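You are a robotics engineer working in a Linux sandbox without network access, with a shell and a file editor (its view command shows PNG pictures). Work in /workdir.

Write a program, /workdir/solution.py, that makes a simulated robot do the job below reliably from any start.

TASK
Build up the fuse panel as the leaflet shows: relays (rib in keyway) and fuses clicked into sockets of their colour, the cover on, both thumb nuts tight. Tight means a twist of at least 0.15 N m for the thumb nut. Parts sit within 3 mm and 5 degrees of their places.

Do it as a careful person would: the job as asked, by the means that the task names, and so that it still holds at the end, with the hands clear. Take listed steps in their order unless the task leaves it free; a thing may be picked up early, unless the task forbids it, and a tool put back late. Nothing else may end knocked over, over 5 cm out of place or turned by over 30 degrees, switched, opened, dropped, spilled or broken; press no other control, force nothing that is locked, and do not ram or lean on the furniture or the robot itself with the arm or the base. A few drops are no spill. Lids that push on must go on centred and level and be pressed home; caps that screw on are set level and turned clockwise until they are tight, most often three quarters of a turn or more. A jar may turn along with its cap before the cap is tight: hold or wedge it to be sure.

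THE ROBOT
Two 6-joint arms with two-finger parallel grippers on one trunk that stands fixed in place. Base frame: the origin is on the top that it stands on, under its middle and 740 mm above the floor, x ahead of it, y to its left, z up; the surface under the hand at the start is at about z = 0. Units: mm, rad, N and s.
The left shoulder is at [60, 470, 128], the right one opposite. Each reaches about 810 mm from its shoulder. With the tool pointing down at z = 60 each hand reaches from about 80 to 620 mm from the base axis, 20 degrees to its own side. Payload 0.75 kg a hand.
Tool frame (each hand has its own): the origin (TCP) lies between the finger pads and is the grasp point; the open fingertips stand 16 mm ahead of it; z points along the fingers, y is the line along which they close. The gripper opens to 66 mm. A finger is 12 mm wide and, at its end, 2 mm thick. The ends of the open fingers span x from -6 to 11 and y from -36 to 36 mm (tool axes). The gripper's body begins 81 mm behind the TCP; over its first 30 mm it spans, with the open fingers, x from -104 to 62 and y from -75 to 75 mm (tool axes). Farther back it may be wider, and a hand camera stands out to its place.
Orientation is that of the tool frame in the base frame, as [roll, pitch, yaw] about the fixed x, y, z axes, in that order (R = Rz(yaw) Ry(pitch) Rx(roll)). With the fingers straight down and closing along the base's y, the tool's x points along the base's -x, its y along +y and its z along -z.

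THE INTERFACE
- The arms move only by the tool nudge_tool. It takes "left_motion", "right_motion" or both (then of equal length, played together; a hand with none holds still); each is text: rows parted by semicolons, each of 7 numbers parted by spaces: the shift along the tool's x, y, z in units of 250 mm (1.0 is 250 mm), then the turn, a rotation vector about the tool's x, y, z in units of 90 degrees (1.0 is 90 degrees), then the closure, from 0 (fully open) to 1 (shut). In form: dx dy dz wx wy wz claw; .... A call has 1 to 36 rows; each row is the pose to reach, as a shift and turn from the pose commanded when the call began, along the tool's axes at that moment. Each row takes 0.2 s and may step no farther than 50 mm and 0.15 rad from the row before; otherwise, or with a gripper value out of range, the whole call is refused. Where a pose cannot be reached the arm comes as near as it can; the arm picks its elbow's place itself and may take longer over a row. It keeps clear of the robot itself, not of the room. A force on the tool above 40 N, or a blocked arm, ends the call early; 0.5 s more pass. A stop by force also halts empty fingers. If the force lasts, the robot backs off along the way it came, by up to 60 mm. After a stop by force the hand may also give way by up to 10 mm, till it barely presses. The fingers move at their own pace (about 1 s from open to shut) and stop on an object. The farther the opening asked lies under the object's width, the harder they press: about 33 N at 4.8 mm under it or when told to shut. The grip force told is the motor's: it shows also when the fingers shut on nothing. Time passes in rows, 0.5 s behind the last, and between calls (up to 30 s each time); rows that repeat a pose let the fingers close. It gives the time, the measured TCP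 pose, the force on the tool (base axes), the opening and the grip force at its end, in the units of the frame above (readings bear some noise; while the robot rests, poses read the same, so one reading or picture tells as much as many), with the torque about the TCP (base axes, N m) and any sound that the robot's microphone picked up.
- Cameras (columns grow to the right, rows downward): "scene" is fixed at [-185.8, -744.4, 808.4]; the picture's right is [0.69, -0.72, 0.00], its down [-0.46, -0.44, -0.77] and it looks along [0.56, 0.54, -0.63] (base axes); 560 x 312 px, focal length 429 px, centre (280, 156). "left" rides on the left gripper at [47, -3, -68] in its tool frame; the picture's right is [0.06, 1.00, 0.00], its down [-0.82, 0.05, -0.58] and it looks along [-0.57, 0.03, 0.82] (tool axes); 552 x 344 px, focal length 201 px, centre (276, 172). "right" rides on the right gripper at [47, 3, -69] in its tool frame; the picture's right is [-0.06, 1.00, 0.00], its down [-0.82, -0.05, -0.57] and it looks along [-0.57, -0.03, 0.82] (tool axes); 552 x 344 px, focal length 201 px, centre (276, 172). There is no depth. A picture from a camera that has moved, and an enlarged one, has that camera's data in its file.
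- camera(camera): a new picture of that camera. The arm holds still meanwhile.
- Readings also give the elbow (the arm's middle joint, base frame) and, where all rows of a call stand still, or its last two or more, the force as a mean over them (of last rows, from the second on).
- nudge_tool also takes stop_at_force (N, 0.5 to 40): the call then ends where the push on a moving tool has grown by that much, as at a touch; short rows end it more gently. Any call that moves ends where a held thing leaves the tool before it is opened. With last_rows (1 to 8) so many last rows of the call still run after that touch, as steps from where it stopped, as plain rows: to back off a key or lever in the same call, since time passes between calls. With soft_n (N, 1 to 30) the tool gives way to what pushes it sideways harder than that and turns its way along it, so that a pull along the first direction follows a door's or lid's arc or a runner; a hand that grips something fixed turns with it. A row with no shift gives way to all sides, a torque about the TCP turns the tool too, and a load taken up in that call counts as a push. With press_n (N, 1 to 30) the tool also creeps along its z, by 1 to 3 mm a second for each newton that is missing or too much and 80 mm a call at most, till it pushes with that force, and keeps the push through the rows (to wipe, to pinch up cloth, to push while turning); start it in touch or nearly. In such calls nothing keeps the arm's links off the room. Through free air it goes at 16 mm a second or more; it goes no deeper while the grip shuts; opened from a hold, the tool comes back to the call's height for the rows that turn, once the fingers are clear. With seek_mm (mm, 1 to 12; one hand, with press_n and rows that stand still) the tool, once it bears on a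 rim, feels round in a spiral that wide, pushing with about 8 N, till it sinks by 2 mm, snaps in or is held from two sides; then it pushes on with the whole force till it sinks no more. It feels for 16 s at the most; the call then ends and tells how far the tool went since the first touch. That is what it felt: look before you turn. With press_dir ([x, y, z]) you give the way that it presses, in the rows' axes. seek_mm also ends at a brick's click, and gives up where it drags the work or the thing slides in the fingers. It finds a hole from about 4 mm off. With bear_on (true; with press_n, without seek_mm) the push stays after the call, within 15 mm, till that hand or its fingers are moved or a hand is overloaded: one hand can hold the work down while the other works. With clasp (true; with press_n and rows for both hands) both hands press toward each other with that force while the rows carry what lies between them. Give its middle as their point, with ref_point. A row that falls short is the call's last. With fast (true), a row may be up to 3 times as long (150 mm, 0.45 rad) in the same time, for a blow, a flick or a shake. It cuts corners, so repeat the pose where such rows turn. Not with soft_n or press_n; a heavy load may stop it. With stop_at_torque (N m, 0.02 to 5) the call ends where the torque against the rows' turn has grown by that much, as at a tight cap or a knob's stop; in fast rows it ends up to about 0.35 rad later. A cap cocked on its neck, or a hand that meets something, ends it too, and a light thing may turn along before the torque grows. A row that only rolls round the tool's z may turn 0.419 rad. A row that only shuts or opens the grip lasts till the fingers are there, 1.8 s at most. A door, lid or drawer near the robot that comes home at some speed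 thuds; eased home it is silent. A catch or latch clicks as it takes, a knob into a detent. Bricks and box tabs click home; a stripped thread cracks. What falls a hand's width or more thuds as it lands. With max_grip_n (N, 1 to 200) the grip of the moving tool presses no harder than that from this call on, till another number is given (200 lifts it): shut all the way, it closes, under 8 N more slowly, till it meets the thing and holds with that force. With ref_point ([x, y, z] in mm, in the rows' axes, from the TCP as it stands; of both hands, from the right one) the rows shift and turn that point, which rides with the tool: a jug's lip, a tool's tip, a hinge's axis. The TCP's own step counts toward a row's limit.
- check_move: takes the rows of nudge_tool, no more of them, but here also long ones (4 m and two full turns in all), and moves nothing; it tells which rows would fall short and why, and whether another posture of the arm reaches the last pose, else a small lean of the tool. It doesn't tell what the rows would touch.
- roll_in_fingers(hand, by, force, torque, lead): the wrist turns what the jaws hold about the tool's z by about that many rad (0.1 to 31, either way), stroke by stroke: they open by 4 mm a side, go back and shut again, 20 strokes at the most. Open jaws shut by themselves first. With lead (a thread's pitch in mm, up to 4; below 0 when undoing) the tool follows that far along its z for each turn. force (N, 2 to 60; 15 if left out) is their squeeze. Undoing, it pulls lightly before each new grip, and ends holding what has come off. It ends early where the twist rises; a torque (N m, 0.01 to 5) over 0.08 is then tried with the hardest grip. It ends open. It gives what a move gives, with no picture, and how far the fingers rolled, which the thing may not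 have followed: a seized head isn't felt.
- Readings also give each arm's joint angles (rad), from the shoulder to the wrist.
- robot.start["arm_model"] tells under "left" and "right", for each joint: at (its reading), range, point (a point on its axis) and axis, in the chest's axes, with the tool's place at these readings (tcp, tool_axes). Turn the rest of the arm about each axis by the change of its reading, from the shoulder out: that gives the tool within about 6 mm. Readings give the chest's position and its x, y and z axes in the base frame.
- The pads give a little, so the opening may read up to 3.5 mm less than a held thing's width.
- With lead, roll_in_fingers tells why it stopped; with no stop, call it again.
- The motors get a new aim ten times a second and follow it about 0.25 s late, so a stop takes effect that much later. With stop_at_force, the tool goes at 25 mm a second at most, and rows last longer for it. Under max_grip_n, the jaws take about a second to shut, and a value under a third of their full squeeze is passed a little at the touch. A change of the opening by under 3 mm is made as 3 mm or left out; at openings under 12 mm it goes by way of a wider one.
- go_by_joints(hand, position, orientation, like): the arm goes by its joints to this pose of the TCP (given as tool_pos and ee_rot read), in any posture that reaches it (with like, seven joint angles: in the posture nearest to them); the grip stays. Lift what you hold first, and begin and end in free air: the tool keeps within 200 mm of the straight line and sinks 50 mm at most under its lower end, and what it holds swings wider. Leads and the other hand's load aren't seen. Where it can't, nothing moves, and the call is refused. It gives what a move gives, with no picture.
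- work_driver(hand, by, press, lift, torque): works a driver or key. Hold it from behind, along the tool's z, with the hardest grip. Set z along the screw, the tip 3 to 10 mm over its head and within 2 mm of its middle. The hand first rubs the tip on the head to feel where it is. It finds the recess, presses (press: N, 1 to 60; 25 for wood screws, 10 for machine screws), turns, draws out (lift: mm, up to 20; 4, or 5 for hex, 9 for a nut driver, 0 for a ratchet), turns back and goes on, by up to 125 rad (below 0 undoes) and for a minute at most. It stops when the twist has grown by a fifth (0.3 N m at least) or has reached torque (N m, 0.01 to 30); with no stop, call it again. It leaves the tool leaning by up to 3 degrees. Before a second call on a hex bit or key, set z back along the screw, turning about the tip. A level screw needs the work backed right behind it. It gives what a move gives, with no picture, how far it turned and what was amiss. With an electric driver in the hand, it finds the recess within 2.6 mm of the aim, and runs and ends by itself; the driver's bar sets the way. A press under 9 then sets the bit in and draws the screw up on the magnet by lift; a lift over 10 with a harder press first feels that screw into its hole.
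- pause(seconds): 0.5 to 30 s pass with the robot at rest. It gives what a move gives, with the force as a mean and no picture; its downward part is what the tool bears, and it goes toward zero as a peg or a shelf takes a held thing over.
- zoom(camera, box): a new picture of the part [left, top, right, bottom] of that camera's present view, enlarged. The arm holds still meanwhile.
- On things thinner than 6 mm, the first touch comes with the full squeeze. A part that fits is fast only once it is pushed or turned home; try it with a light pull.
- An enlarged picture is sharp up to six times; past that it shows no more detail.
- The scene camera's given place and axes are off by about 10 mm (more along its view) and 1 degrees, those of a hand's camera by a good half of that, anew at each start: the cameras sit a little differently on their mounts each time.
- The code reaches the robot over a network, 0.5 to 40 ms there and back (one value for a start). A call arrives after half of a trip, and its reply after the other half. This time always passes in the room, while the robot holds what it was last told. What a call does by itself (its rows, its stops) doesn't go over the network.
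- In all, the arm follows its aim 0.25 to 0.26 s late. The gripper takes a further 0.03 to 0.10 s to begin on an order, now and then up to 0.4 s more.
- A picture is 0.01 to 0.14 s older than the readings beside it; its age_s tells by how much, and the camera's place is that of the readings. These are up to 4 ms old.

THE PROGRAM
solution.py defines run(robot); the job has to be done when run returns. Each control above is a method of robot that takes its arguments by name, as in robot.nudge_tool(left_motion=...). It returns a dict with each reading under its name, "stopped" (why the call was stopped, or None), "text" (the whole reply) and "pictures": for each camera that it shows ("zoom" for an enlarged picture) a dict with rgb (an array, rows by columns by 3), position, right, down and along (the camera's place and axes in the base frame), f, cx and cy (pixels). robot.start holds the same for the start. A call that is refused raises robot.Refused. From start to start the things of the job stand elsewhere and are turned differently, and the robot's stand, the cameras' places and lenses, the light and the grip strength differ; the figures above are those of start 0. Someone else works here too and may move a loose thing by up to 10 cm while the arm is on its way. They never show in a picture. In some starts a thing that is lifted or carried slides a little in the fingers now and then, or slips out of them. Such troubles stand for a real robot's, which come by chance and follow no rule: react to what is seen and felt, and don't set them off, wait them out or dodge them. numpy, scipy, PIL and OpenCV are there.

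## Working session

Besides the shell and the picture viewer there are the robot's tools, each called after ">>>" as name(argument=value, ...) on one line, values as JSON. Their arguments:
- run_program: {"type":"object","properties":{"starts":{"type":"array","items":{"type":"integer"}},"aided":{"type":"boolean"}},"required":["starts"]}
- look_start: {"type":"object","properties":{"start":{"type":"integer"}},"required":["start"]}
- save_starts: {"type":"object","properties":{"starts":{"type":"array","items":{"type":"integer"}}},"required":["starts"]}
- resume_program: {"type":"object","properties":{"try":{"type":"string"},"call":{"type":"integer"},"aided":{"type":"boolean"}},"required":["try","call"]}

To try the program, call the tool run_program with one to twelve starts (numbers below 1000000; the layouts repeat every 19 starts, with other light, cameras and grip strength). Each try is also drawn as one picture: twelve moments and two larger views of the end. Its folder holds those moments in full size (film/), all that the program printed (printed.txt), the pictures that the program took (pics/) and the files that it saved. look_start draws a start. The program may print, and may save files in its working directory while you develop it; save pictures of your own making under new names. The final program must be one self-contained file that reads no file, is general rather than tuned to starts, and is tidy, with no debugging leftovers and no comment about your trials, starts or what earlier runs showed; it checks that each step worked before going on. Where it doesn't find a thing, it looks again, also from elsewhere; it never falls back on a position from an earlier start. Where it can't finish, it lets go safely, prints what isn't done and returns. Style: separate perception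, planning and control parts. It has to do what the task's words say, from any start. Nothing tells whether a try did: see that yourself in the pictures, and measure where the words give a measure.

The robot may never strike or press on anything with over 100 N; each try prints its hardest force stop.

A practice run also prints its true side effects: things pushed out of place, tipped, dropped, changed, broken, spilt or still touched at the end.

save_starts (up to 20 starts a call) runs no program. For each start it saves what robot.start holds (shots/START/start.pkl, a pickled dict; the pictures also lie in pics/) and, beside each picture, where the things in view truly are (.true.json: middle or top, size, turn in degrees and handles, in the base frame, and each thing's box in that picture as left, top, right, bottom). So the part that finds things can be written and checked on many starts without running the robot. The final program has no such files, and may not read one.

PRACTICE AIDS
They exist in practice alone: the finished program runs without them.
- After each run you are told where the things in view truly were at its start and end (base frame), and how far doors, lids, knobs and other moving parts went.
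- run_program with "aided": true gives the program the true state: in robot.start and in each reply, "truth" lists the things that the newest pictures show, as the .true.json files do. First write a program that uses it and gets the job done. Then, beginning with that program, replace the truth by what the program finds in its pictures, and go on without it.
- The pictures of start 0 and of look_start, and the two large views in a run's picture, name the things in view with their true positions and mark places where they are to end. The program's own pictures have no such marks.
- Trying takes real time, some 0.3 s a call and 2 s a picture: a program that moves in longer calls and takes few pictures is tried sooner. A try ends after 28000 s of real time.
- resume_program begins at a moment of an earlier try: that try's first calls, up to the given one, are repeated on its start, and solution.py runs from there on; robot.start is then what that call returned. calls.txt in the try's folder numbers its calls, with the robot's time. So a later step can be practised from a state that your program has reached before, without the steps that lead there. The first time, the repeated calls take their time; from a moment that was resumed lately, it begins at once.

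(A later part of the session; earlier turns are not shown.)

```bash
cd /workdir && cat src/5_scene.py src/6_planning.py
```

```text
# ---- what is where

COLOURS = {"red": [FUSE], "orange": [FUSE], "yellow": [FUSE], "green": [FUSE], "blue": [FUSE, RELAY],
           "purple": [RELAY], "white": [RELAY], "dark": [NUT]}


class Scene:
    """The panel, its sockets, the loose things, and what only stands in the way."""

    def __init__(self):
        self.panel, self.table = None, None
        self.steps = leaflet_steps()
        self.places = [place for step in self.steps for place in step]
        self.things, self.fixtures, self.clutter = [], [], []
        self.failed_tools = []

    def fitted(self):
        return [place.content(self.panel) for place in self.places if place.filled]

    def panel_boxes(self):
        boxes = [box.at(self.panel) for box in PANEL_BOXES]
        return boxes + [box for thing in self.fitted() for box in thing.boxes()[:2 if thing.kind is COVER else 1]]

    def boxes(self, without=()):
        """All obstacles. Until the table is surveyed, the arms keep high and do not reach far beyond the panel."""
        if self.table is None:
            far = 400 if self.panel is None else self.panel[0, 3] + 180
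            return robot_boxes() + [Box((far, -800, 0), (800, 300, 300)), Box((0, -700, 0), (700, 700, 60))]
        things = [box for thing in self.things + self.fixtures if thing not in without for box in thing.boxes()]
        return robot_boxes() + self.panel_boxes() + self.clutter + things

    def survey(self, views):
        """Take stock from views that cover the table."""
        chart = Chart(views)
        self.table, self.fixtures, self.things = chart.table(), [], []
        for kind, span in ((LEAFLET, 46), (RACKS[0], 90), (RACKS[1], 90)):
            fixture = chart.search(kind, deg(np.arange(-span, span, 2)))
            if fixture.score > 0.9:
                fixture.pose = fit_footprint(views, fixture)
                self.fixtures.append(fixture)
                chart.explain(fixture.hulls(5)[0])
        self.update(views)
        for box in self.boxes():
            chart.explain(box.corners(25 + box.corners()[:, 2].max() / 3))
        self.clutter = chart.clutter(self.table)

    def of_kind(self, kind):
        return [thing for thing in self.things if thing.kind is kind]

    def odd_things(self):
        return [thing for thing in self.things if thing.odd]

    def racks(self):
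        return [fixture for fixture in self.fixtures if fixture.kind in RACKS]

    def on_panel(self, thing):
        return thing.place[2] > PANEL_HEIGHT and self.panel_boxes()[0].beside(thing.place) < 4

    def rack_around(self, thing):
        """The rack in which a part's blades stick, or None."""
        upright = thing.kind in (FUSE, RELAY) and thing.pose[2, 2] > 0.9 and thing.place[2] > RACK_HEIGHT
        return next((rack for rack in self.racks() if upright and rack.boxes()[0].beside(thing.place) < 12), None)

    def credible(self, thing):
        """Whether a find is beyond doubt. Glare can look like a part, above all on the panel."""
        return thing.odd or thing.score > 0.6 and not self.on_panel(thing)

    def hiding_places(self):
        """Points spread over the big things, on which a single view easily overlooks a small one."""
        boxes = self.panel_boxes()[:1] + [thing.boxes()[-1] for thing in self.racks() + self.of_kind(COVER)]
        return [apply(box.pose, side * box.half * (box.half == box.half.max()) / 2) for box in boxes for side in (-1, 1)]

    def neighbours(self, thing):
        """The small things near a thing, nearest first."""
        away = {other: norm(other.place - thing.place) for other in self.things if other.kind is not COVER}
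        return sorted((other for other in away if other is not thing and away[other] < 80), key=away.get)

    def distrust(self, tool):
        """A cost for tool poses that are like those with which something failed."""
        return sum(2.0 for failed in self.failed_tools if all(np.less(gap(failed, tool), (25, 0.3))))

    def count_as_loose(self, socket):
        """Take the part in a socket for one that still has to be put in."""
        part = socket.content(self.panel, socket.started / 2)
        part.checked, socket.filled = True, False
        self.things.append(part)

    def missing(self, things):
        """How many of each sort of thing the rest of the job needs beyond the given ones."""
        needed = [(place.colour, place.kind) for place in self.places if not place.filled]
        return collections.Counter(needed) - collections.Counter(thing.sort for thing in things)

    def find_cover(self, views):
        """The cover in a list, if its handle shows with room for the rest of it."""
        others = Obstacles(robot_boxes() + self.panel_boxes() + [box for thing in self.fixtures for box in thing.boxes()])
        covers = [cover for cover in find_things(views, "dark", [COVER], self.table)
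                  if others.clearance(cover.boxes()[1].skin(20)) > -12
                  and cv2.pointPolygonTest(self.table, cover.place[:2], True) > 60]
        return sorted(covers, key=lambda cover: -cover.score)[:1]

    def distractions(self, colour):
        """Convex solids that could pass for a loose thing of that colour, or that hide the table."""
        hulls = [box.corners(4) for box in robot_boxes() + [WIRES.at(self.panel)]]
        hulls += [socket.label_box(self.panel).corners(3) for socket in SOCKETS if socket.colour == colour]
        hulls += [thing.hulls(3)[0] for thing in self.fitted() + self.odd_things()]
        for thing in self.fixtures + self.of_kind(COVER):
            if thing.kind is LEAFLET or colour in ("white", "dark"):
                hulls += thing.hulls(6 if thing.kind is LEAFLET else 3)
        return hulls + [box.corners(4) for box in self.panel_boxes() if colour == "dark"]

    def update(self, views, close=False):
        """Replace what was known by what the views show. Only close ones can tell that a thing has gone."""
        for rack in self.racks() if close else ():
            rack.pose = fit_footprint(views, rack)
        if self.missing(self.things)["dark", COVER]:
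            self.things += self.find_cover([view.without(self.distractions("dark")) for view in views])
        supports = [rack.boxes()[0] for rack in self.racks()] + self.panel_boxes()[:1]
        found, kept = [], self.of_kind(COVER)
        for colour, kinds in COLOURS.items():
            hulls = self.distractions(colour)
            hulls += [corners for thing in found if colour in ("white", "dark") for corners in thing.hulls(3)]
            cleared = [view.without(hulls) for view in views]
            found += find_things(cleared, colour, kinds, self.table, supports)
            for thing in self.things:
                if thing.colour == colour and thing.kind in kinds and not thing.odd:
                    replaced = any(other.colour == colour and norm(other.place - thing.place) < 22 for other in found)
                    if not replaced and not (close and any(view.shows(thing.place) >= 0.8 for view in cleared)):
                        kept.append(thing)
        for thing in found:
            thing.checked = close and max(view.shows(thing.place, 30) for view in views) > 0.9
        self.take_stock(self.odd_things() + found + kept)

    def take_stock(self, finds):
        """A find that is not credible counts only if its like is missing."""
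        self.things = []
        for thing in sorted(finds, key=lambda thing: self.on_panel(thing) / 4 - thing.score - thing.odd):
            if self.missing(self.things)[thing.sort] or self.credible(thing):
                self.things.append(thing)

    def examine(self, views, suspect):
        """Put right what is known of a thing, or find its like, in views of its surroundings from all round."""
        kept, colour = [suspect] if suspect in self.things and self.credible(suspect) else [], suspect.colour
        self.things = [thing for thing in self.things if thing is not suspect]
        hulls = [box.corners(4) for box in robot_boxes() + [WIRES.at(self.panel)]]
        hulls += [socket.label_box(self.panel).corners(1) for socket in SOCKETS if socket.colour == colour]
        hulls += [thing.hulls(1)[0] for thing in self.fitted() + self.things if thing.colour == colour]
        hulls += [thing.hulls(6)[0] for thing in self.fixtures if thing.kind is LEAFLET]
        solids = Obstacles(self.boxes())
        found = Search([view.without(hulls) for view in views], colour, suspect.kind,
                       lambda points: np.minimum(solids.distances(points, 30), points[:, 2])).near(suspect.place)
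        if found and not (kept and (found.lies_like(suspect) or self.rack_around(found) and self.rack_around(suspect))):
            found.checked = found.odd = True
            kept = [found] + [thing for thing in kept if norm(thing.place - found.place) > 35]
        self.take_stock(self.things + kept)


# ======================================================================================
# Planning
# ======================================================================================

class Obstacles:
    """Boxes that the arms have to keep clear of."""

    def __init__(self, boxes):
        self.boxes = list(boxes)
        self.turns = np.array([box.pose[:3, :3] for box in self.boxes], np.float32)
        self.centres = np.array([box.pose[:3, 3] for box in self.boxes], np.float32)
        self.halves = np.array([box.half for box in self.boxes], np.float32)
        self.extents = np.einsum("bij,bj->bi", abs(self.turns), self.halves)

    def distances(self, points, reach):
        """How far each point is from the nearest box, as far as that is less than reach; negative within a box."""
        near = ((self.centres + self.extents > points.min(0) - reach)
                & (self.centres - self.extents < points.max(0) + reach)).all(1)
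        if not near.any():
            return np.full(len(points), reach)
        local = (points.astype(np.float32) - self.centres[near, None]) @ self.turns[near]
        beyond = abs(local) - self.halves[near, None]
        return (norm(np.maximum(beyond, 0)) + np.minimum(beyond.max(2), 0)).min(0)

    def clearance(self, points, radii=0.0, limit=30.0):
        """The least distance from the balls to a box, at most limit; negative if they overlap."""
        return min(float((self.distances(points, np.max(radii) + limit + 1) - radii).min()), limit)


def arm_balls(chain, q):
    """Balls that cover the forearm and the wrist."""
    points = chain.links(q)[0]
    return points[2] + np.linspace(0, 1, 8)[:, None] * (points[3] - points[2]), 45.0


def room(chain, q, obstacles, hand, limit=30.0):
    """Clearance of the hand (points and radii) and the forearm from the obstacles and the table."""
    points, radii = apply(chain.tool(q), hand[0]), hand[1]
    return min(obstacles.clearance(points, radii, limit), float((points[:, 2] - radii).min()) + 1.0,
               obstacles.clearance(*arm_balls(chain, q), limit))


BODY = Obstacles(robot_boxes())


def into_body(arm, tool, width):
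    """How far the arm at a pose reaches into the margin around the robot's body, which goes by the joints as read."""
    read, (points, radii) = arm.chain.joints(tool) - arm.offsets, hand_points(width)
    hand = apply(arm.chain.tool(read), points), radii
    return -min(BODY.clearance(*balls, 0.0) for balls in (hand, arm_balls(arm.chain, read)))


def route(chain, start, goal, obstacles, hand):
    """Joint angles to pass through from start to goal, or None. Tight ends may stay as tight as they are."""
    ends = [(chain.tool(q)[:3, 3], room(chain, q, obstacles, hand) - 2) for q in (start, goal)]
    chance = np.random.default_rng(0)

    def free(a, b, wanted):
        count = int(np.sum(abs(b - a) * [650, 650, 500, 220, 220, 110]) / 25) + 1
        for k in sorted(range(1, count + 1), key=lambda k: -(k & -k)):
            q = a + (b - a) * k / count
            at = chain.tool(q)[:3, 3]
            needed = min(wanted, *(tight + 0.1 * max(norm(at - end) - 20, 0) for end, tight in ends))
            if room(chain, q, obstacles, hand) < needed:
                return False
        return True

    def raised(q, height, stray):
        lifted = chain.joints(shifted(chain.tool(q), height * np.r_[stray * chance.uniform(-1, 1, 2), 1]))
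        if chain.slack(lifted) > 0 and abs(lifted - q).max() < 1:
            return lifted
        bend = np.array([0, -1, stray * chance.uniform(0, 1), 0, 0, 0])
        return np.clip(q + bend * height / 450, chain.LOW, chain.HIGH)

    def level(a, b, stray):
        """Joint angles between a and b, with the wrist on a straight or bowed line."""
        first, last = (chain.links(q)[0][3] for q in (a, b))
        bow, pace, steps = stray * chance.uniform(-150, 150, 3) * [1, 1, 0], 3 ** (stray * chance.uniform(-1, 1)), []
        for share in (0.25, 0.5, 0.75):
            q, wrist = a + (b - a) * share ** pace, first + (last - first) * share + bow * np.sin(np.pi * share)
            points, _, tool = chain.links(q)
            moved = chain.joints(shifted(tool, wrist - points[3]))
            steps.append(moved if chain.slack(moved) > 0 and abs(moved - q).max() < 1.2 else q)
        return steps

    def paths():
        yield [goal]
        for height, stray in itertools.product((50, 80, 120, 170, 230, 290), [0] + [0.4, 1] * 8):
            a, b = raised(start, height, stray), raised(goal, height, stray)
            yield [a, *level(a, b, stray), b, goal]
        for height in (30, 80, 160) * 25:
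            a, b = raised(start, height, 0.8), raised(goal, height, 0.8)
            c, d = a + chance.uniform(0, 0.5) * (b - a), b + chance.uniform(0, 0.5) * (a - b)
            c[1:3] = d[1:3] = chance.uniform(-0.8, 0.1), chance.uniform(0.9, 1.9)
            yield [a, c, d, b, goal]

    for wanted in (22, 10, 4):
        for path in paths():
            if all(free(a, b, wanted) for a, b in zip([start] + path, path)):
                return path
    return None


def looking_at(arm, point, distance, heading, lean=0.0, aside=0.0):
    """The tool's pose that shows a point in the clear part of the picture, above the fingertips.

    With lean and aside zero the camera sees the point from straight above; heading turns the
    hand about the vertical.
    """
    R = rot(Z, heading) @ DOWN @ rot(X, aside) @ rot(Y, lean + deg(10))
    sight = np.array([-np.sin(deg(10)), 0, np.cos(deg(10))])
    return frame(R, np.asarray(point, float) - R @ (arm.mount[:3, 3] + distance * sight))


def viewpoints(arm, point, distances, headings):
    """Reachable joint angles for a look at a point, those that look straightest down and are nearest first."""
    found, now = [], arm.q
    leans = deg([0, -15, 15, -30, 30, -45])
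    for (rank, distance), heading, lean, aside in itertools.product(enumerate(distances), headings, leans, leans[:5]):
        q = arm.chain.joints(looking_at(arm, point, distance, heading, lean, aside))
        if arm.chain.slack(q) > 0.05:
            found.append((np.hypot(lean, aside) + 0.2 * rank + 0.04 * abs(q - now).sum(), q))
    return [q for _, q in sorted(found, key=lambda one: one[0])]


def most_varied(postures, features, count):
    """The first of the postures, and those whose features differ most from the ones chosen before."""
    features, chosen = np.array(features), [0]
    while len(chosen) < min(count, len(postures)):
        chosen.append(np.argmax(norm(features[:, None] - features[chosen]).min(1)))
    return [postures[k] for k in chosen if postures]


def all_round(arm, point, obstacles):
    """Postures for looks at a point from above and from several sides."""
    postures, eyes = [], []
    for q in viewpoints(arm, point, [210], deg(np.arange(0, 360, 60))):
        eye = arm.camera_pose(q)[:3, 3] - point
        if eye[2] > 0.84 * norm(eye) and room(arm.chain, q, obstacles, arm.hand) >= 25:
            postures.append(q)
            eyes.append(eye)
    return most_varied(postures, eyes, 5)


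def arm_boxes(chain, q, width):
    """Boxes around an arm that stands still."""
    points, _, tool = chain.links(q)
    finger = finger_sections(width)
    pieces = [np.vstack([piece, piece * [1, -1, 1]]).reshape(-1, 3)
              for piece in (finger[:6], finger[5:9], finger[8:11], finger[10:])]
    boxes = [Box(piece.min(0) - 8, piece.max(0) + 8, tool) for piece in pieces + [box.corners() for box in HAND_BODY]]
    for a, b in ((points[0], points[2]), (points[2], points[3])):
        along = (b - a) / norm(b - a)
        across = rot(Z, q[0]) @ Y
        pose = frame(np.column_stack([np.cross(across, along), across, along]), a)
        boxes.append(Box((-60, -50, -40), (60, 50, norm(b - a) + 40), pose))
    return boxes


def calibration_postures(arm, panel, obstacles, count=11):
    """Views of the panel's labels in postures that differ as much as possible."""
    chance, hand, found = np.random.default_rng(1), hand_points(66), []
    for _ in range(500):
        target = apply(panel, [-20, arm.sign * chance.uniform(-10, 50), 0])
        pose = looking_at(arm, target, chance.uniform(170, 300), chance.uniform(-np.pi, np.pi),
                          deg(chance.uniform(-35, 28)), deg(chance.uniform(-22, 22)))
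        q = arm.chain.joints(pose)
        if arm.chain.slack(q) > 0.05 and room(arm.chain, q, obstacles, hand) >= 30:
            found.append(q)
    return sorted(most_varied(found, [q * [2, 2, 2, 1, 1.5, 0.6] for q in found], count), key=lambda q: q[5])
```

```bash
cd /workdir && sed -n 1,260p src/8_job.py
```

```text
# ======================================================================================
# The job
# ======================================================================================

SURVEY_TARGETS = np.array([(110, 20), (330, 60), (550, 130), (590, 400), (340, 480), (330, 270), (120, 250),
                           (110, -200), (330, -200), (520, -170), (560, -480), (330, -480)])
MOST_ACTIONS, MOST_TROUBLES = 220, 45
TIGHT = 0.28


class Job:
    def __init__(self, robot):
        self.robot = robot
        self.arms = [Arm(robot, "left"), Arm(robot, "right")]
        self.calibration = Calibration(self.arms)
        self.scene = Scene()
        self.busy = None
        self.actions = self.troubles = 0
        self.doubts = []

    # ---- getting about

    def other(self, arm):
        return self.arms[1 - self.arms.index(arm)]

    def obstacles(self, arm, without=()):
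        """What the arm has to keep clear of, once the other one is parked."""
        other = self.other(arm)
        posture = other.home if other is self.busy else other.q
        return Obstacles(self.scene.boxes(without) + arm_boxes(other.chain, posture, other.width))

    def travel(self, arm, q):
        """Take the arm to joint angles by a free route; the other arm is parked first."""
        if self.busy is not arm:
            if self.busy is not None:
                self.park(self.busy)
            self.busy = arm
        for _ in range(3):
            path = route(arm.chain, arm.q, q, self.obstacles(arm), arm.hand)
            if path is None:
                raise Blocked("there is no free way for the arm")
            arm.resync()
            if arm.follow(path):
                return
        raise Blocked("the arm was held up")

    def hover(self, arm, tool):
        """Go to above a pose, and remember it if the arm cannot get there."""
        try:
            self.travel(arm, arm.chain.joints(shifted(tool, HOVER * Z)))
        except Blocked:
            self.scene.failed_tools.append(tool)
            raise

    def park(self, arm):
        self.busy = arm
        self.travel(arm, arm.home)
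        self.busy = None

    def look_from(self, arm, postures, clearance=25):
        """Go to the first of the postures that is clear; False if there is none."""
        obstacles, hand = self.obstacles(arm), arm.hand
        for q in postures:
            if room(arm.chain, q, obstacles, hand) >= clearance:
                self.travel(arm, q)
                if arm.width < 20:
                    arm.grip(45)
                arm.wait()
                return True
        return False

    # ---- calibration

    def read_fingertips(self, arm):
        view = arm.view(apply(arm.pose, fingertip_outline(arm.width)[0]), 14, hide_fingers=False)
        fit = fit_fingertips(view)
        if fit.share > 0.8:
            self.calibration.add(arm, view, fit, of_panel=False)
        return fit.share > 0.8

    def read_labels(self, arm):
        """Fit the panel in the arm's present view and feed the calibration; False if it does not show."""
        if self.scene.panel is None:
            view = arm.view()
            ahead = frame(p=view.on_level(view.size * [0.5, 0.2], PANEL_HEIGHT))
            guess = search_panel(view, ahead, 200, deg(np.arange(-24, 25, 4)))
        else:
            view = arm.view(apply(self.scene.panel, LABEL_OUTLINE[0]), 15)
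            guess = search_panel(view, self.scene.panel, 60, deg(np.arange(-9, 10, 3)))
        if guess is None:
            return False
        fit = fit_labels([view], guess, (4, 3, 1.5, 1, 0.6))
        if fit.matched < 160 or fit.share < 0.5:
            return False
        self.calibration.add(arm, view, fit)
        self.scene.panel = self.calibration.panel
        return True

    def find_panel(self):
        for x, y in ((260, -20), (260, -170), (260, 130), (160, -20), (360, -20)):
            for arm in reversed(self.arms):
                postures = viewpoints(arm, [x, y, PANEL_HEIGHT], (270, 230), -arm.sign * deg([0, 40]))
                if self.look_from(arm, postures) and self.read_labels(arm):
                    return
        raise Trouble("the panel was not found")

    def calibrate(self):
        for arm in reversed(self.arms):
            self.park(arm)
        self.find_panel()
        for arm in reversed(self.arms):
            labels, fingertips = 0, 0
            for q in calibration_postures(arm, self.scene.panel, self.obstacles(arm)):
                labels += self.look_from(arm, [q]) and self.read_labels(arm)
                if labels > 3 and fingertips < 2:
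                    fingertips += self.read_fingertips(arm)
            if labels < 5:
                raise Trouble(f"the {arm.side} camera could not be calibrated")

    # ---- looking for things

    def survey(self):
        """Look the whole table over; the places looked at differ a little each time."""
        views, stray = [], np.random.default_rng(self.actions).uniform(-50, 50, 2) * (self.scene.table is not None)
        for arm in self.arms:
            for x, y in SURVEY_TARGETS + stray:
                if (y > self.scene.panel[1, 3]) == (arm.sign > 0):
                    if self.look_from(arm, viewpoints(arm, [x, y, 0], (380, 320, 260), deg([0, 20, -20, 180]))):
                        views += arm.panorama()
        self.scene.survey(views)

    def get_bearings(self):
        self.calibrate()
        self.survey()

    def look_at(self, point, distances, headings):
        """Bring a camera over a point, if possible that of the nearer arm; returns the arm."""
        for arm in sorted(self.arms, key=lambda arm: norm(arm.chain.shoulder - point) - 120 * (arm is self.busy)):
            if self.look_from(arm, viewpoints(arm, point, distances, headings)):
                return arm
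        raise Trouble("there is no place to look from")

    def inspect(self, point):
        """Take a close look at the things near a point, and look around if one of them has gone."""
        scene, point = self.scene, np.r_[point[:2], 10.0]
        missing = scene.missing(scene.things).total()
        arm = self.look_at(point, (190, 230, 160, 280), deg(np.arange(0, 360, 60) + 23 * self.troubles))
        scene.update([arm.view(point, 75)], close=True)
        if scene.missing(scene.things).total() > missing:
            self.troubles += 0.5
            self.look_around(point)
        for thing in scene.things:
            thing.checked |= norm(thing.place[:2] - point[:2]) < 25

    def look_around(self, point):
        """Look for missing things in the wider surroundings of a point."""
        for heading in deg([0, 180, 90]):
            arm = self.look_at(np.r_[point[:2], 0], (350, 300, 260), heading + deg([0, 25, -25, 50, -50]))
            self.scene.update(arm.panorama())
            if not self.scene.missing(self.scene.things):
                return

    def examine(self, suspect):
        """Look from all round for a thing that may lie anyhow near its supposed place."""
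        point = np.r_[suspect.place[:2], 35.0]
        rounds = {arm: all_round(arm, point, self.obstacles(arm)) for arm in self.arms}
        arm = max(self.arms, key=lambda arm: len(rounds[arm]) - norm(arm.chain.shoulder - point) / 300 + (arm is self.busy))
        views = [arm.view(point, 85) for q in rounds[arm] if self.look_from(arm, [q])]
        if len(views) > 1:
            self.scene.examine(views, suspect)

    def search(self, colour, kind, points):
        """Examine one point after the other while a thing of a sort is missing."""
        for point in points:
            if kind is not COVER and self.scene.missing(self.scene.things)[colour, kind]:
                self.examine(Thing(kind, colour, frame(p=point)))

    def clear_up(self, doubt):
        """Find out what has become of a thing, and what else has changed around its place."""
        scene = self.scene
        others = scene.things = [thing for thing in scene.things if thing is not doubt]
        self.inspect(doubt.place)
        if scene.missing(scene.things):
            self.look_around(doubt.place)
        for thing in list(scene.things):
            new = all(norm(thing.place - other.place) > 10 for other in others if other.sort == thing.sort)
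            if new and thing.kind is not COVER and (thing.sort == doubt.sort or not scene.credible(thing)):
                self.examine(thing)
        away = lambda point: norm(point[:2] - doubt.place[:2])
        nearby = [point for point in scene.hiding_places() if away(point) < 220]
        self.search(*doubt.sort, [doubt.place] + sorted(nearby, key=away))

    # ---- handling loose things

    def planner(self, thing, *gone):
        return MovePlanner(thing, {arm: self.obstacles(arm, (thing, *gone)) for arm in self.arms}, self.scene)

    def approach(self, arm, thing, tool, opening):
        """Hover over a tool pose (in the thing's frame) and measure the thing anew; returns the pose to go to."""
        self.hover(arm, thing.pose @ tool)
        arm.grip(opening)
        again = thing if thing.odd else find_again(arm.view(thing.place, thing.kind.radius + 20), thing)
        if again is None:
            self.scene.failed_tools.append(thing.pose @ tool)
            raise Trouble(f"the {thing} does not lie as expected", thing)
        turned, thing.pose = gap(again.pose, thing.pose)[1] > 1, again.pose
        if turned:
            raise Trouble(f"the rib of the {thing} is on another side")
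        return thing.pose @ tool

    def take(self, move):
        thing, arm = move.thing, move.arm
        tool = self.approach(arm, thing, move.hold.tool, move.opening)
        along_pads = (Z - tool[2, 1] * tool[:3, 1]) / (1 - tool[2, 1] ** 2)
        above = shifted(tool, (thing.top - apply(tool, TIP)[2] + 6) * along_pads)
        arm.line(above)
        arm.settle(above, 1.2, 3)
        arm.line(tool, 10)
        if arm.settle(tool) < 3.0:
            arm.grip(0)
        if not -3.5 < arm.width - move.hold.width < 1.5:
            self.scene.failed_tools.append(tool)
            arm.grip(move.opening)
            raise Trouble(f"the fingers missed the {thing}", thing)
        self.scene.things.remove(thing)
        arm.load = Thing(thing.kind, thing.colour, inv(move.hold.tool))
        if move.support is not None:
            self.draw_out(arm, move.support)
        arm.line(shifted(tool, HOVER * Z))

    def draw_out(self, arm, support):
        """Draw the load up out of a rack, in which it may sit tight, while the other hand holds the rack down."""
        helper = self.busy = self.other(arm)
        grasp = arm.pose
        try:
            helper.grip(0)
            self.hover(helper, support)
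            helper.line(shifted(support, -4 * Z), 8)
            helper.press(helper.pose, -30 * Z)
            if not arm.work_loose():
                raise Trouble(f"the {arm.load} is stuck in its rack", arm.held)
        except Trouble:
            self.scene.failed_tools.append(grasp)
            arm.relax()
            arm.grip(45)
            raise
        finally:
            self.attempt(helper.rise, HOVER)
            self.attempt(self.park, helper)
            self.busy = arm

    def lay(self, arm, pose):
        """Lay the load down at a pose. Unless that is on its usual side, it may topple or roll."""
        load, tool = arm.load, pose @ inv(arm.load.pose)
        self.hover(arm, tool)
        arm.line(shifted(tool, 7 * Z))
        arm.settle(shifted(tool, 6 * Z), 1.5, 3)
        if not arm.touching:
```

```bash
cd /workdir && sed -n 260,504p src/8_job.py
```

```text
        if not arm.touching:
            arm.line(shifted(tool, 0.8 * Z), 8)
        arm.grip(arm.width + 12)
        load.pose, load.checked, load.score = pose, True, 1.0
        self.scene.things.append(load)
        if not load.lies_as_usual:
            self.doubts.append(load)
        arm.line(shifted(tool, HOVER * Z))

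    def put_away(self, arm):
        """Lay the load down on any free patch of the table, much as it is held."""
        pose = free_place(arm, self.obstacles(arm), self.scene)
        self.lay(arm, pose)
        self.scene.things[-1].checked = False

    def slide(self, thing, arm, tool, shift):
        """Drag a thing along the table with the shut fingertips on its top."""
        tool = self.approach(arm, thing, inv(thing.pose) @ tool, 30)
        arm.grip(0)
        arm.line(shifted(tool, 8 * Z))
        arm.settle(shifted(tool, 7 * Z), 1.0)
        arm.line(tool, 8)
        arm.press(arm.pose, -6 * Z)
        arm.drag(shift, -6 * Z)
        arm.relax()
        arm.rise(HOVER)
        thing.pose = shifted(thing.pose, shift)
        self.doubts.append(thing)

    def free(self, thing):
        """Work toward a thing that the fingers cannot get at: take a neighbour away, or slide the thing out."""
        self.troubles += 1
        for other in self.scene.neighbours(thing):
            if self.planner(thing, other).takes(carrying_holds(thing)):
                if not other.checked:
                    return self.inspect(other.place)
                if move := self.planner(other).into_the_open(away_from=thing.place):
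                    self.take(move)
                    return self.lay(move.arm, move.goal)
        way = self.planner(thing).drag()
        if way is None:
            raise Trouble(f"the {thing} cannot be reached", thing)
        self.slide(thing, *way)

    # ---- fitting things to the panel

    def line_up(self, arm, seat):
        """Measure, over a seat, how the load sits in the fingers; returns the seat as this camera sees it."""
        load, scene = arm.load, self.scene
        corners = apply(inv(arm.mount @ twist(arm.mount_error)) @ load.pose, load.kind.body)
        box, views = arm.lens.box_around(corners, 14), []
        for by in ((-14, 6, HOVER), (7, -6, 34), (0, 0, 26)):
            arm.line(shifted(seat, by) @ inv(load.pose))
            views.append(arm.picture(box))
        grip = HandFit(views, load)
        if grip.share < 0.35:
            raise Trouble(f"the {load} does not show in the fingers")
        held = Thing(load.kind, load.colour, views[-1].tool @ grip.pose)
        read_print(views[-1], held)
        load.pose = inv(views[-1].tool) @ held.pose
        if gap(load.pose, grip.pose)[1] > 1:
            raise Trouble(f"the rib of the {load} is on another side")
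        view = arm.view(seat[:3, 3], 75)
        hidden = [Thing(load.kind, load.colour, view.tool @ load.pose)] + scene.fitted()
        view = view.without([thing.hulls(1.5)[0] for thing in hidden])
        fit = fit_labels([view], scene.panel, (3, 2, 1, 0.6), np.diag([6, 6, 10] + [4e5] * 3))
        return fit.pose @ inv(scene.panel) @ seat if fit.matched > 25 and fit.share > 0.45 else seat

    def offer(self, arm, seat, engage):
        """Bring the load over a seat and try a few times to engage it there. What cannot be lifted off again is engaged."""
        self.hover(arm, shifted(seat, RUN_UP + 20 * Z * (arm.load.kind is COVER)) @ inv(arm.load.pose))
        for _ in range(3):
            if engage(Fitting(arm, self.line_up(arm, seat))) or not arm.rise(20, 4.0):
                return
            self.troubles += 0.5
        self.scene.failed_tools.append(seat @ inv(arm.load.pose))
        raise Trouble(f"the {arm.load} does not go into its place")

    def insert(self, move):
        arm, socket = move.arm, move.place
        arm.heard.clear()
        self.offer(arm, move.goal, Fitting.push_in)
        socket.filled, socket.fast, socket.presses = True, arm.clicked, 0
        arm.grip(move.hold.width + 4)
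        arm.rise(30)

    def press_home(self, socket):
        """Press on the part in a socket with the shut fingertips till it clicks."""
        scene = self.scene
        top = apply(scene.panel, socket.middle + (socket.kind.size[2] / 2 + socket.started) * Z)
        ways = touches(top, {arm: self.obstacles(arm) for arm in self.arms}, 0.15)
        if not ways or socket.presses == 2:
            scene.count_as_loose(socket)
            raise Trouble(f"the {socket} has to be put in again")
        _, arm, tool = min(ways, key=lambda way: way[0] + norm(way[1].chain.shoulder - top) / 60 + scene.distrust(way[2])
                           + 0.2 * abs(way[1].chain.joints(way[2]) - way[1].q).sum())
        socket.presses += 1
        arm.grip(0)
        self.travel(arm, arm.chain.joints(shifted(tool, 19 * Z)))
        depth = arm.click(tool)
        socket.fast, socket.filled = arm.clicked, arm.clicked or depth < arm.NOTHING_THERE
        arm.line(shifted(tool, 29 * Z))
        if not socket.filled:
            raise Trouble(f"the {socket} is not in its socket", socket.content(scene.panel))
        if not socket.fast:
            scene.failed_tools.append(tool)
            raise Trouble(f"the {socket} did not click")

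    def put_cover_on(self, move):
        self.offer(move.arm, move.goal, Fitting.lower_onto_studs)
        move.place.filled = move.place.fast = True
        move.arm.grip(move.hold.width + 20)
        move.arm.rise(HOVER)

    def screw_on(self, move):
        arm, grip = move.arm, move.arm.load.pose
        wound_back = lambda seat: abs(arm.chain.joints(seat @ inv(grip))[5] + arm.STROKE / 2)
        seat = min(move.place.seats(self.scene.panel), key=wound_back)
        try:
            self.offer(arm, shifted(seat, move.place.started * Z), Fitting.start_thread)
        finally:
            move.place.filled = arm.load is None  # a nut that has left the fingers may sit on the stud
        move.place.filled = True
        self.run_down(arm, move.place)

    def run_down(self, arm, place):
        """With the fingers around a nut on its stud, turn it stroke by stroke until it is tight."""
        nut = place.content(self.scene.panel, 3.5)
        wound_back = np.r_[arm.chain.joints(nut.pose @ FITTING_HOLDS[NUT][0].tool)[:5], -arm.STROKE / 2]
        for _ in range(14):
            arm.grip(38)
            arm.roll(wound_back[5] - arm.q[5], 0 * Z)
            arm.settle(arm.chain.tool(wound_back))
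            arm.grip(0, 15)
            place.filled = arm.width > 15
            place.fast = place.filled and not arm.roll(arm.STROKE, -4 * Z, stop_at_torque=0.1) and arm.withstands(TIGHT)
            if place.fast or not place.filled:
                break
        arm.grip(38)
        arm.rise(HOVER)
        if not place.filled:
            raise Trouble(f"the {place} is not on its stud", nut)
        if not place.fast:
            raise Trouble(f"the {place} is not tight yet")

    def tighten(self, place):
        """Go back to a nut that sits loose on its stud, and turn it tight."""
        nut = place.content(self.scene.panel, 3.5)
        move = cheapest(self.planner(nut).takes(FITTING_HOLDS[NUT]))
        if move is None:
            raise Trouble(f"the {place} cannot be reached")
        arm, tool = move.arm, nut.pose @ move.hold.tool
        self.hover(arm, tool)
        arm.grip(move.opening)
        arm.line(tool, 10)
        self.run_down(arm, place)

    # ---- what to do next

    def effort(self, thing, places):
        planner = self.planner(thing)
        move = planner.straight_in([place for place in places if place.suits(thing)])
        if move:
            return move.cost - thing.checked
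        return 20 + min([take.cost for take in planner.takes(carrying_holds(thing))], default=20) - thing.checked

    def fetch(self, places):
        """Bring the handiest thing one move nearer to one of the places."""
        things = [thing for thing in self.scene.things if any(place.suits(thing) for place in places)]
        if not things:
            self.troubles += 6
            self.survey()
            return self.search(places[0].colour, places[0].kind, self.scene.hiding_places())
        thing = min(things, key=lambda thing: self.effort(thing, places))
        if not thing.checked:
            return self.inspect(thing.place)
        self.bring(thing, [place for place in places if place.suits(thing)])

    def bring(self, thing, places):
        """Make one move of a thing toward one of the places or, with none given, onto its usual side in the open."""
        move = self.planner(thing).best_move(places)
        if move is None:
            return self.free(thing)
        self.take(move)
        if move.place is None:
            return self.lay(move.arm, move.goal)
        {COVER: self.put_cover_on, NUT: self.screw_on}.get(thing.kind, self.insert)(move)

    def advance(self, step):
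        """Do the next thing toward a step of the leaflet."""
        loose = [place for place in step if place.filled and not place.fast]
        if self.busy and self.busy.load:
            self.put_away(self.busy)
        elif self.doubts:
            self.clear_up(self.doubts.pop())
        elif self.scene.odd_things():
            self.bring(self.scene.odd_things()[0], [])
        elif loose:
            (self.tighten if loose[0].kind is NUT else self.press_home)(loose[0])
        else:
            self.fetch([place for place in step if not place.filled])

    def attempt(self, action, *arguments):
        """Carry out an action; after a trouble, get the hand clear and note where things may have changed.

        A picture from which nothing can be reckoned counts as a trouble too.
        """
        while True:
            try:
                return action(*arguments)
            except (Trouble, ValueError, cv2.error) as trouble:
                print(f"Trouble: {trouble}.")
                self.troubles += 1
                if getattr(trouble, "doubt", None):
                    self.doubts.append(trouble.doubt)
                if self.busy is None or action == self.busy.rise:
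                    return
                action, arguments = self.busy.rise, [HOVER]

    def build(self):
        """Go through the leaflet's steps in their order, as far as possible."""
        for step in self.scene.steps:
            while not all(place.fast for place in step):
                if self.troubles > MOST_TROUBLES or self.actions > MOST_ACTIONS:
                    return
                self.actions += 1
                self.attempt(self.advance, step)

    def finish(self):
        """Let go, take the hands clear, and tell what is left to do."""
        if self.busy and self.busy.load:
            self.attempt(self.put_away, self.busy)
        if self.busy:
            self.attempt(self.park, self.busy)
        left = [str(place) for place in self.scene.places if not place.fast]
        print("Not done: " + "; ".join(left) + "." if left else "The fuse panel is built up.")


def run(robot):
    job = Job(robot)
    while job.scene.table is None and job.troubles < 3:
        job.attempt(job.get_bearings)
    if job.scene.table is not None:
        job.build()
    job.finish()
```

```bash
cd /workdir && cat src/7_moves.py
```

```text
# ---- how to take a part and where to bring it

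HOVER = 42.0
RUN_UP = -18 * X  # a seat is approached from this side


class Hold:
    """A way to hold a thing, in its frame: the fingers close along `axis`, point along `approach` and end at `tip`."""

    def __init__(self, kind, axis, approach, tip, cost):
        along = kind.visible @ axis
        self.axis, self.width, self.cost = axis, np.ptp(along), cost
        R = np.column_stack([np.cross(axis, approach), axis, approach])
        self.tool = frame(R, tip + axis * (along.min() + along.max()) / 2 - R @ TIP)


def top_holds(kind, axes, leans, height):
    """Holds from the part's top, with the fingertips at a height in it. The slanted ones also reach a lying part."""
    holds = []
    for axis, way, lean in itertools.product(axes, (1, -1), sorted({*deg(leans), *-deg(leans)}, key=abs)):
        approach, side = rot(way * axis, lean) @ -Z, np.cross(Z, axis)
        deepest = abs(side) @ kind.size / 2 - 1.3 - 5.1 * np.cos(lean)
        sideways = min(2.5 * abs(np.sin(lean)), deepest if abs(lean) > 0.3 else 0)
        holds.append(Hold(kind, way * axis, approach, side * np.sign(approach @ side) * sideways + height * Z, 0.0))
    return holds


# Deep holds stand a hard pull; fitting holds leave room for the socket and the neighbours.
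DEEP_HOLDS = {kind: top_holds(kind, [axis], [33, 40, 47], -4.5) for kind, axis in ((FUSE, Y), (RELAY, X))}
FITTING_HOLDS = {kind: top_holds(kind, [X, Y], [0, 15, 28, 35, 41, 47], 2.6) for kind in (FUSE, RELAY)}
FITTING_HOLDS[COVER] = [Hold(COVER, axis, rot(axis, lean) @ -Z, -5 * Z, 2 * abs(lean))
                        for axis in (X, -X) for lean in deg([0, 12, -12, 25, -25, 38, -38])]
FITTING_HOLDS[NUT] = [Hold(NUT, axis, -Z, np.cross(Z, axis) * TIP[0] - 4.5 * Z, 0.0)
                      for axis in (rot(Z, turn) @ X for turn in deg(np.arange(0, 360, 15)))]


def carrying_holds(thing):
    """Holds from above on a thing as it lies."""
    axes = np.vstack([np.eye(3), -np.eye(3)])
    down = axes[np.argmin(axes @ thing.pose[2, :3])]
    half = abs(down) @ thing.kind.size / 2
    holds = []
    for axis, lean in itertools.product(axes[abs(axes @ down) < 0.5], deg([0, 20, -20, 38, -38, 52, -52])):
        approach, across = rot(axis, lean) @ down, np.cross(axis, down)
        deep = min(half - 1.3 - 5.1 * abs(np.sin(lean)), 5)
        depths = [(deep, 0)] + ([(9 - half, 0.5)] if half > 10 and not axis[2] else [])
        for (depth, cost), shift in itertools.product(depths, (0, 6, -6)):
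            tip = depth * down + (shift + 3 * np.sin(lean)) * across
            holds.append(Hold(thing.kind, axis, approach, tip, cost + abs(shift) / 15 + abs(lean) / 3 + abs(axis[2]) * 1.2))
    return holds


def lowest_tip(R):
    """The point of the shut fingertips that touches first when the tool comes down turned by R."""
    return TIP - np.clip(R[2] * 8, -1, 1) * [5.1, 2, 0]


def from_above(tool):
    return tool[2, 2] < -0.5 and abs(tool[2, 1]) < 0.6


def access(arm, tool, obstacles, widths, ease):
    """The widest of the openings with which the hand can come down to a pose, and a cost for tightness; or None.

    ease is how far the joints have to stay from their limits.
    """
    low = arm.chain.joints(tool)
    if arm.chain.slack(low) < ease:
        return None
    high = arm.chain.joints(shifted(tool, HOVER * Z))
    slack = min(arm.chain.slack(low), arm.chain.slack(high))
    if slack < ease or abs(high - low).max() > 0.5:
        return None
    for width in widths:
        hand = hand_points(width)
        if room(arm.chain, low, obstacles, hand, 8.0) > 0 and room(arm.chain, high, obstacles, hand, 8.0) > 3:
            clear = obstacles.clearance(apply(tool, hand[0]), hand[1], 8.0)
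            return width, 1 / (0.5 + clear) + 0.04 / (0.04 + slack) + (widths[0] - width) / 8
    return None


def touches(point, obstacles, ease):
    """Ways to set the shut fingertips on a point, as cost, arm and tool pose; upright ones cost least."""
    found, leans = [], deg([0, 12, -12, 27, -27, 45])
    for heading, lean, aside in itertools.product(deg(np.arange(0, 360, 30)), leans, leans[:5]):
        R = rot(Z, heading) @ DOWN @ rot(X, aside) @ rot(Y, lean)
        tool = frame(R, point - R @ lowest_tip(R))
        for arm in obstacles:
            if free := access(arm, tool, obstacles[arm], [0], ease):
                found.append((free[1] + 3 * np.hypot(lean, aside), arm, tool))
    return sorted(found, key=lambda one: one[0])


class Move:
    """Take a thing with an arm and a hold, and bring it to a pose: a seat in `place`, or else a spot on the table.

    support is the pose at which the other hand holds down what the thing is drawn out of.
    """

    def __init__(self, thing, arm, hold, opening, cost):
        self.thing, self.arm, self.hold, self.opening, self.cost = thing, arm, hold, opening, cost
        self.goal = self.place = self.support = None

    def to(self, goal, place, cost):
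        move = copy.copy(self)
        move.goal, move.place, move.cost = goal, place, self.cost + cost
        return move


def cheapest(moves):
    return min(moves, key=lambda move: move.cost, default=None)


def easier(direct, plan_detour):
    """The direct move, unless it is missing or awkward and there is an easy detour."""
    if direct and direct.cost < 3:
        return direct
    detour = plan_detour()
    return direct if direct and not (detour and detour.cost + 1 < direct.cost) else detour


class MovePlanner:
    """Plans the moves of one thing. obstacles holds, for each arm, everything but that thing."""

    def __init__(self, thing, obstacles, scene):
        self.thing, self.obstacles, self.scene = thing, obstacles, scene

    def take(self, pose, arm, hold, ease=0.2):
        """The start of a move for the thing at a pose on the table, or None."""
        tool = pose @ hold.tool
        found = from_above(tool) and access(arm, tool, self.obstacles[arm], hold.width + np.array([14, 9, 5]), ease)
        if not found:
            return None
        slant = max(0, tool[2, 2] + 0.65) * 8 + 6 * tool[2, 1] ** 2
        cramped = max(0, into_body(arm, tool, found[0]) - 3) / 2
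        return Move(self.thing, arm, hold, found[0], found[1] + hold.cost + slant + cramped + self.scene.distrust(tool))

    def takes(self, holds):
        """The ways to take the thing where it lies, best first."""
        moves = [move for arm in self.obstacles for hold in holds if (move := self.take(self.thing.pose, arm, hold, 0.0))]
        return sorted(moves, key=lambda move: move.cost)

    def best_seat(self, arm, hold, places):
        """Seat, place and cost for the part in that hold, or None."""
        seats = []
        for place in places:
            for seat in place.seats(self.scene.panel):
                tool = seat @ hold.tool
                if found := access(arm, shifted(tool, place.started * Z), self.obstacles[arm], [hold.width + 3], 0.1):
                    cramped = into_body(arm, shifted(tool, RUN_UP + HOVER * Z), found[0]) / 4
                    seats.append((seat, place, found[1] + 1 + hold.tool[2, 2] + cramped + self.scene.distrust(tool)))
        return min(seats, key=lambda one: one[2], default=None)

    def straight_in(self, places):
        """The best move that ends in one of the places, or None."""
        return cheapest(take.to(*seat) for take in self.takes(FITTING_HOLDS[self.thing.kind])
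                        if (seat := self.best_seat(take.arm, take.hold, places)))

    def out_of_rack(self, rack):
        """The best move from a rack to a free spot, with the other hand on the rack; or None."""
        inner, top = rack.kind.size[:2] / 2 - 12, RACK_HEIGHT / 2 + 2
        supports = sorted(((cost + norm(spot - self.thing.place) / 15, arm, tool)
                           for spot in Box((*-inner, top), (*inner, top), rack.pose).skin(24)
                           for cost, arm, tool in touches(spot, self.obstacles, 0.1)[::3]), key=lambda one: one[0])
        takes = []
        for take in self.takes(DEEP_HOLDS[self.thing.kind]):
            chain, grasp = take.arm.chain, self.thing.pose @ take.hold.tool
            swept = [chain.joints(rocked(shifted(grasp, up * Z), way)) for up in (0, 25) for way in (-1, 1)]
            taker = Obstacles(box for q in swept for box in arm_boxes(chain, q, take.hold.width))
            for cost, arm, tool in supports:
                if arm is not take.arm and access(arm, tool, taker, [0], 0.1):
                    take.support, take.cost = tool, take.cost + cost
                    takes.append(take)
                    break
        return self.lay_down(self.resting_poses(24), takes) if takes else None

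    @functools.cache
    def free_spots(self, count):
        """Free patches of the table with their costs; roomy patches near the panel are best."""
        obstacles = next(iter(self.obstacles.values()))
        grid = [np.array([x, y, 10.0]) for x in range(90, 500, 20) for y in range(-400, 460, 20)]
        rated = [(norm(spot - self.scene.panel[:3, 3]) / 12 - clear, spot) for spot in grid
                 if (clear := obstacles.clearance(spot[None], 0, 65)) > 34 and norm(spot - self.thing.place) > 30]
        spots = []
        for cost, spot in sorted(rated, key=lambda one: one[0]):
            if len(spots) < count and all(norm(spot - other) > 50 for _, other in spots):
                spots.append((cost / 30 + 1.5, spot))
        return spots

    def resting_poses(self, count):
        """Costs and poses for the thing on its usual side on free spots. An upturned nut has to go by way of its rim."""
        rests = self.thing.kind.usual_rests
        if self.thing.kind is NUT and self.thing.pose[2, 2] < -0.3:
            rests = [(rot(axis, np.pi / 2), 12) for axis in (X, -X, Y, -Y)]
        return [(cost, frame(rot(Z, yaw) @ R, [spot[0], spot[1], height]))
                for cost, spot in self.free_spots(count) for R, height in rests for yaw in deg(np.arange(0, 360, 30))]

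    def lay_down(self, poses, takes=None):
        """The best move that ends at one of the poses (cost, pose), or None."""
        moves, poses = [], sorted(poses, key=lambda one: one[0])
        for tried, take in enumerate(takes or self.takes(carrying_holds(self.thing))):
            if moves and tried >= 24:
                break
            for cost, pose in poses:
                if moves and take.cost + cost > cheapest(moves).cost:
                    break
                if put := self.take(pose, take.arm, take.hold):
                    moves.append(take.to(pose, None, cost + put.cost - take.hold.cost))
        return cheapest(moves)

    def lay_ready(self, poses, ways):
        """The best move to one of the poses from which one of the ways (a cost for each arm and hold) leads on; or None."""
        stages = []
        for cost, pose in poses:
            onward = [take.cost + ways[way] for way in ways if (take := self.take(pose, *way))]
            if onward:
                stages.append((cost + min(onward) - 0.1 * len(onward), pose))
        return self.lay_down(stages)

    def to_stage(self, places):
        """The best move to a spot from which the part can go straight into one of the places, or None."""
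        seats = {(arm, hold): seat[2] for arm in self.obstacles for hold in FITTING_HOLDS[self.thing.kind]
                 if (seat := self.best_seat(arm, hold, places))}
        return self.lay_ready(self.resting_poses(24), seats)

    def into_the_open(self, away_from=None):
        """The best move to a free spot, if possible one within reach of both arms; or None."""
        return self.lay_down([(cost + abs(pose[1, 3]) / 150, pose) for cost, pose in self.resting_poses(24)[::2]
                              if away_from is None or norm(pose[:3, 3] - away_from) > 120])

    def ready_to_tip(self):
        """The best move, without tipping the thing, to a spot from which it can be tipped onto its usual side; or None."""
        thing, rests = self.thing, self.resting_poses(24)[::2]
        tippings = {(arm, hold): 0 for arm in self.obstacles for hold in carrying_holds(thing)
                    if any(self.take(pose, arm, hold) for _, pose in rests)}
        poses = [(cost, frame(rot(Z, yaw) @ thing.pose[:3, :3], [spot[0], spot[1], thing.rest_height]))
                 for cost, spot in self.free_spots(24) for yaw in deg(np.arange(0, 360, 30))]
        return self.lay_ready(poses, tippings)

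    def best_move(self, places):
        """The next move toward one of the places, or None."""
        rack = self.scene.rack_around(self.thing)
        if rack and (supported := self.out_of_rack(rack)):
            return supported
        return (easier(self.straight_in(places), lambda: self.to_stage(places))
                or easier(self.into_the_open(), self.ready_to_tip))

    def drag(self):
        """How to slide the thing, with shut fingertips on its top, to where it can be taken: arm, tool pose, shift."""
        place, obstacles = self.thing.place, next(iter(self.obstacles.values()))
        top = np.r_[place[:2], self.thing.top]
        tight = min(obstacles.clearance(place[None]), 14) - 1
        shifts = []
        for length, turn in itertools.product((20, 40, 65, 95), deg(np.arange(0, 360, 15))):
            shift = rot(Z, turn) @ X * length
            if obstacles.clearance(place + np.linspace(0, 1, 12)[:, None] * shift) > tight:
                shifts.append((length / 6 - obstacles.clearance((place + shift)[None], 0, 45), shift))
        ways = touches(top, self.obstacles, 0.03)[:60]
        for _, shift in sorted(shifts, key=lambda one: one[0]):
            for _, arm, tool in ways:
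                along = (shifted(tool, share * shift) for share in (1, 0.75, 0.5, 0.25))
                if all(access(arm, pose, self.obstacles[arm], [0], 0.03) for pose in along):
                    return arm, tool, shift
        return None


def free_place(arm, obstacles, scene):
    """A pose on a free patch of the table at which the arm can let go of its load."""
    load = arm.load
    held = arm.held.pose[:3, :3]
    rests = [(rot(Z, turn) @ R @ rot(Z, spin), height) for R, height, _ in load.kind.rests
             for turn in deg(np.arange(0, 360, 30)) for spin in (0, np.pi) if spin == 0 or load.kind is FUSE]
    rests.sort(key=lambda rest: rest[1] / 10 + gap(frame(rest[0]), frame(held))[1] / 3)
    planner = MovePlanner(arm.held, {arm: obstacles}, scene)
    for R, height in rests:
        for _, spot in planner.free_spots(16):
            pose = frame(R, [spot[0], spot[1], height])
            tool = pose @ inv(load.pose)
            if from_above(tool) and not scene.distrust(tool):
                if access(arm, shifted(tool, 2 * Z), obstacles, [arm.width + 12], 0.1):
                    return pose
    raise Trouble(f"there is no place for the {load}")
```

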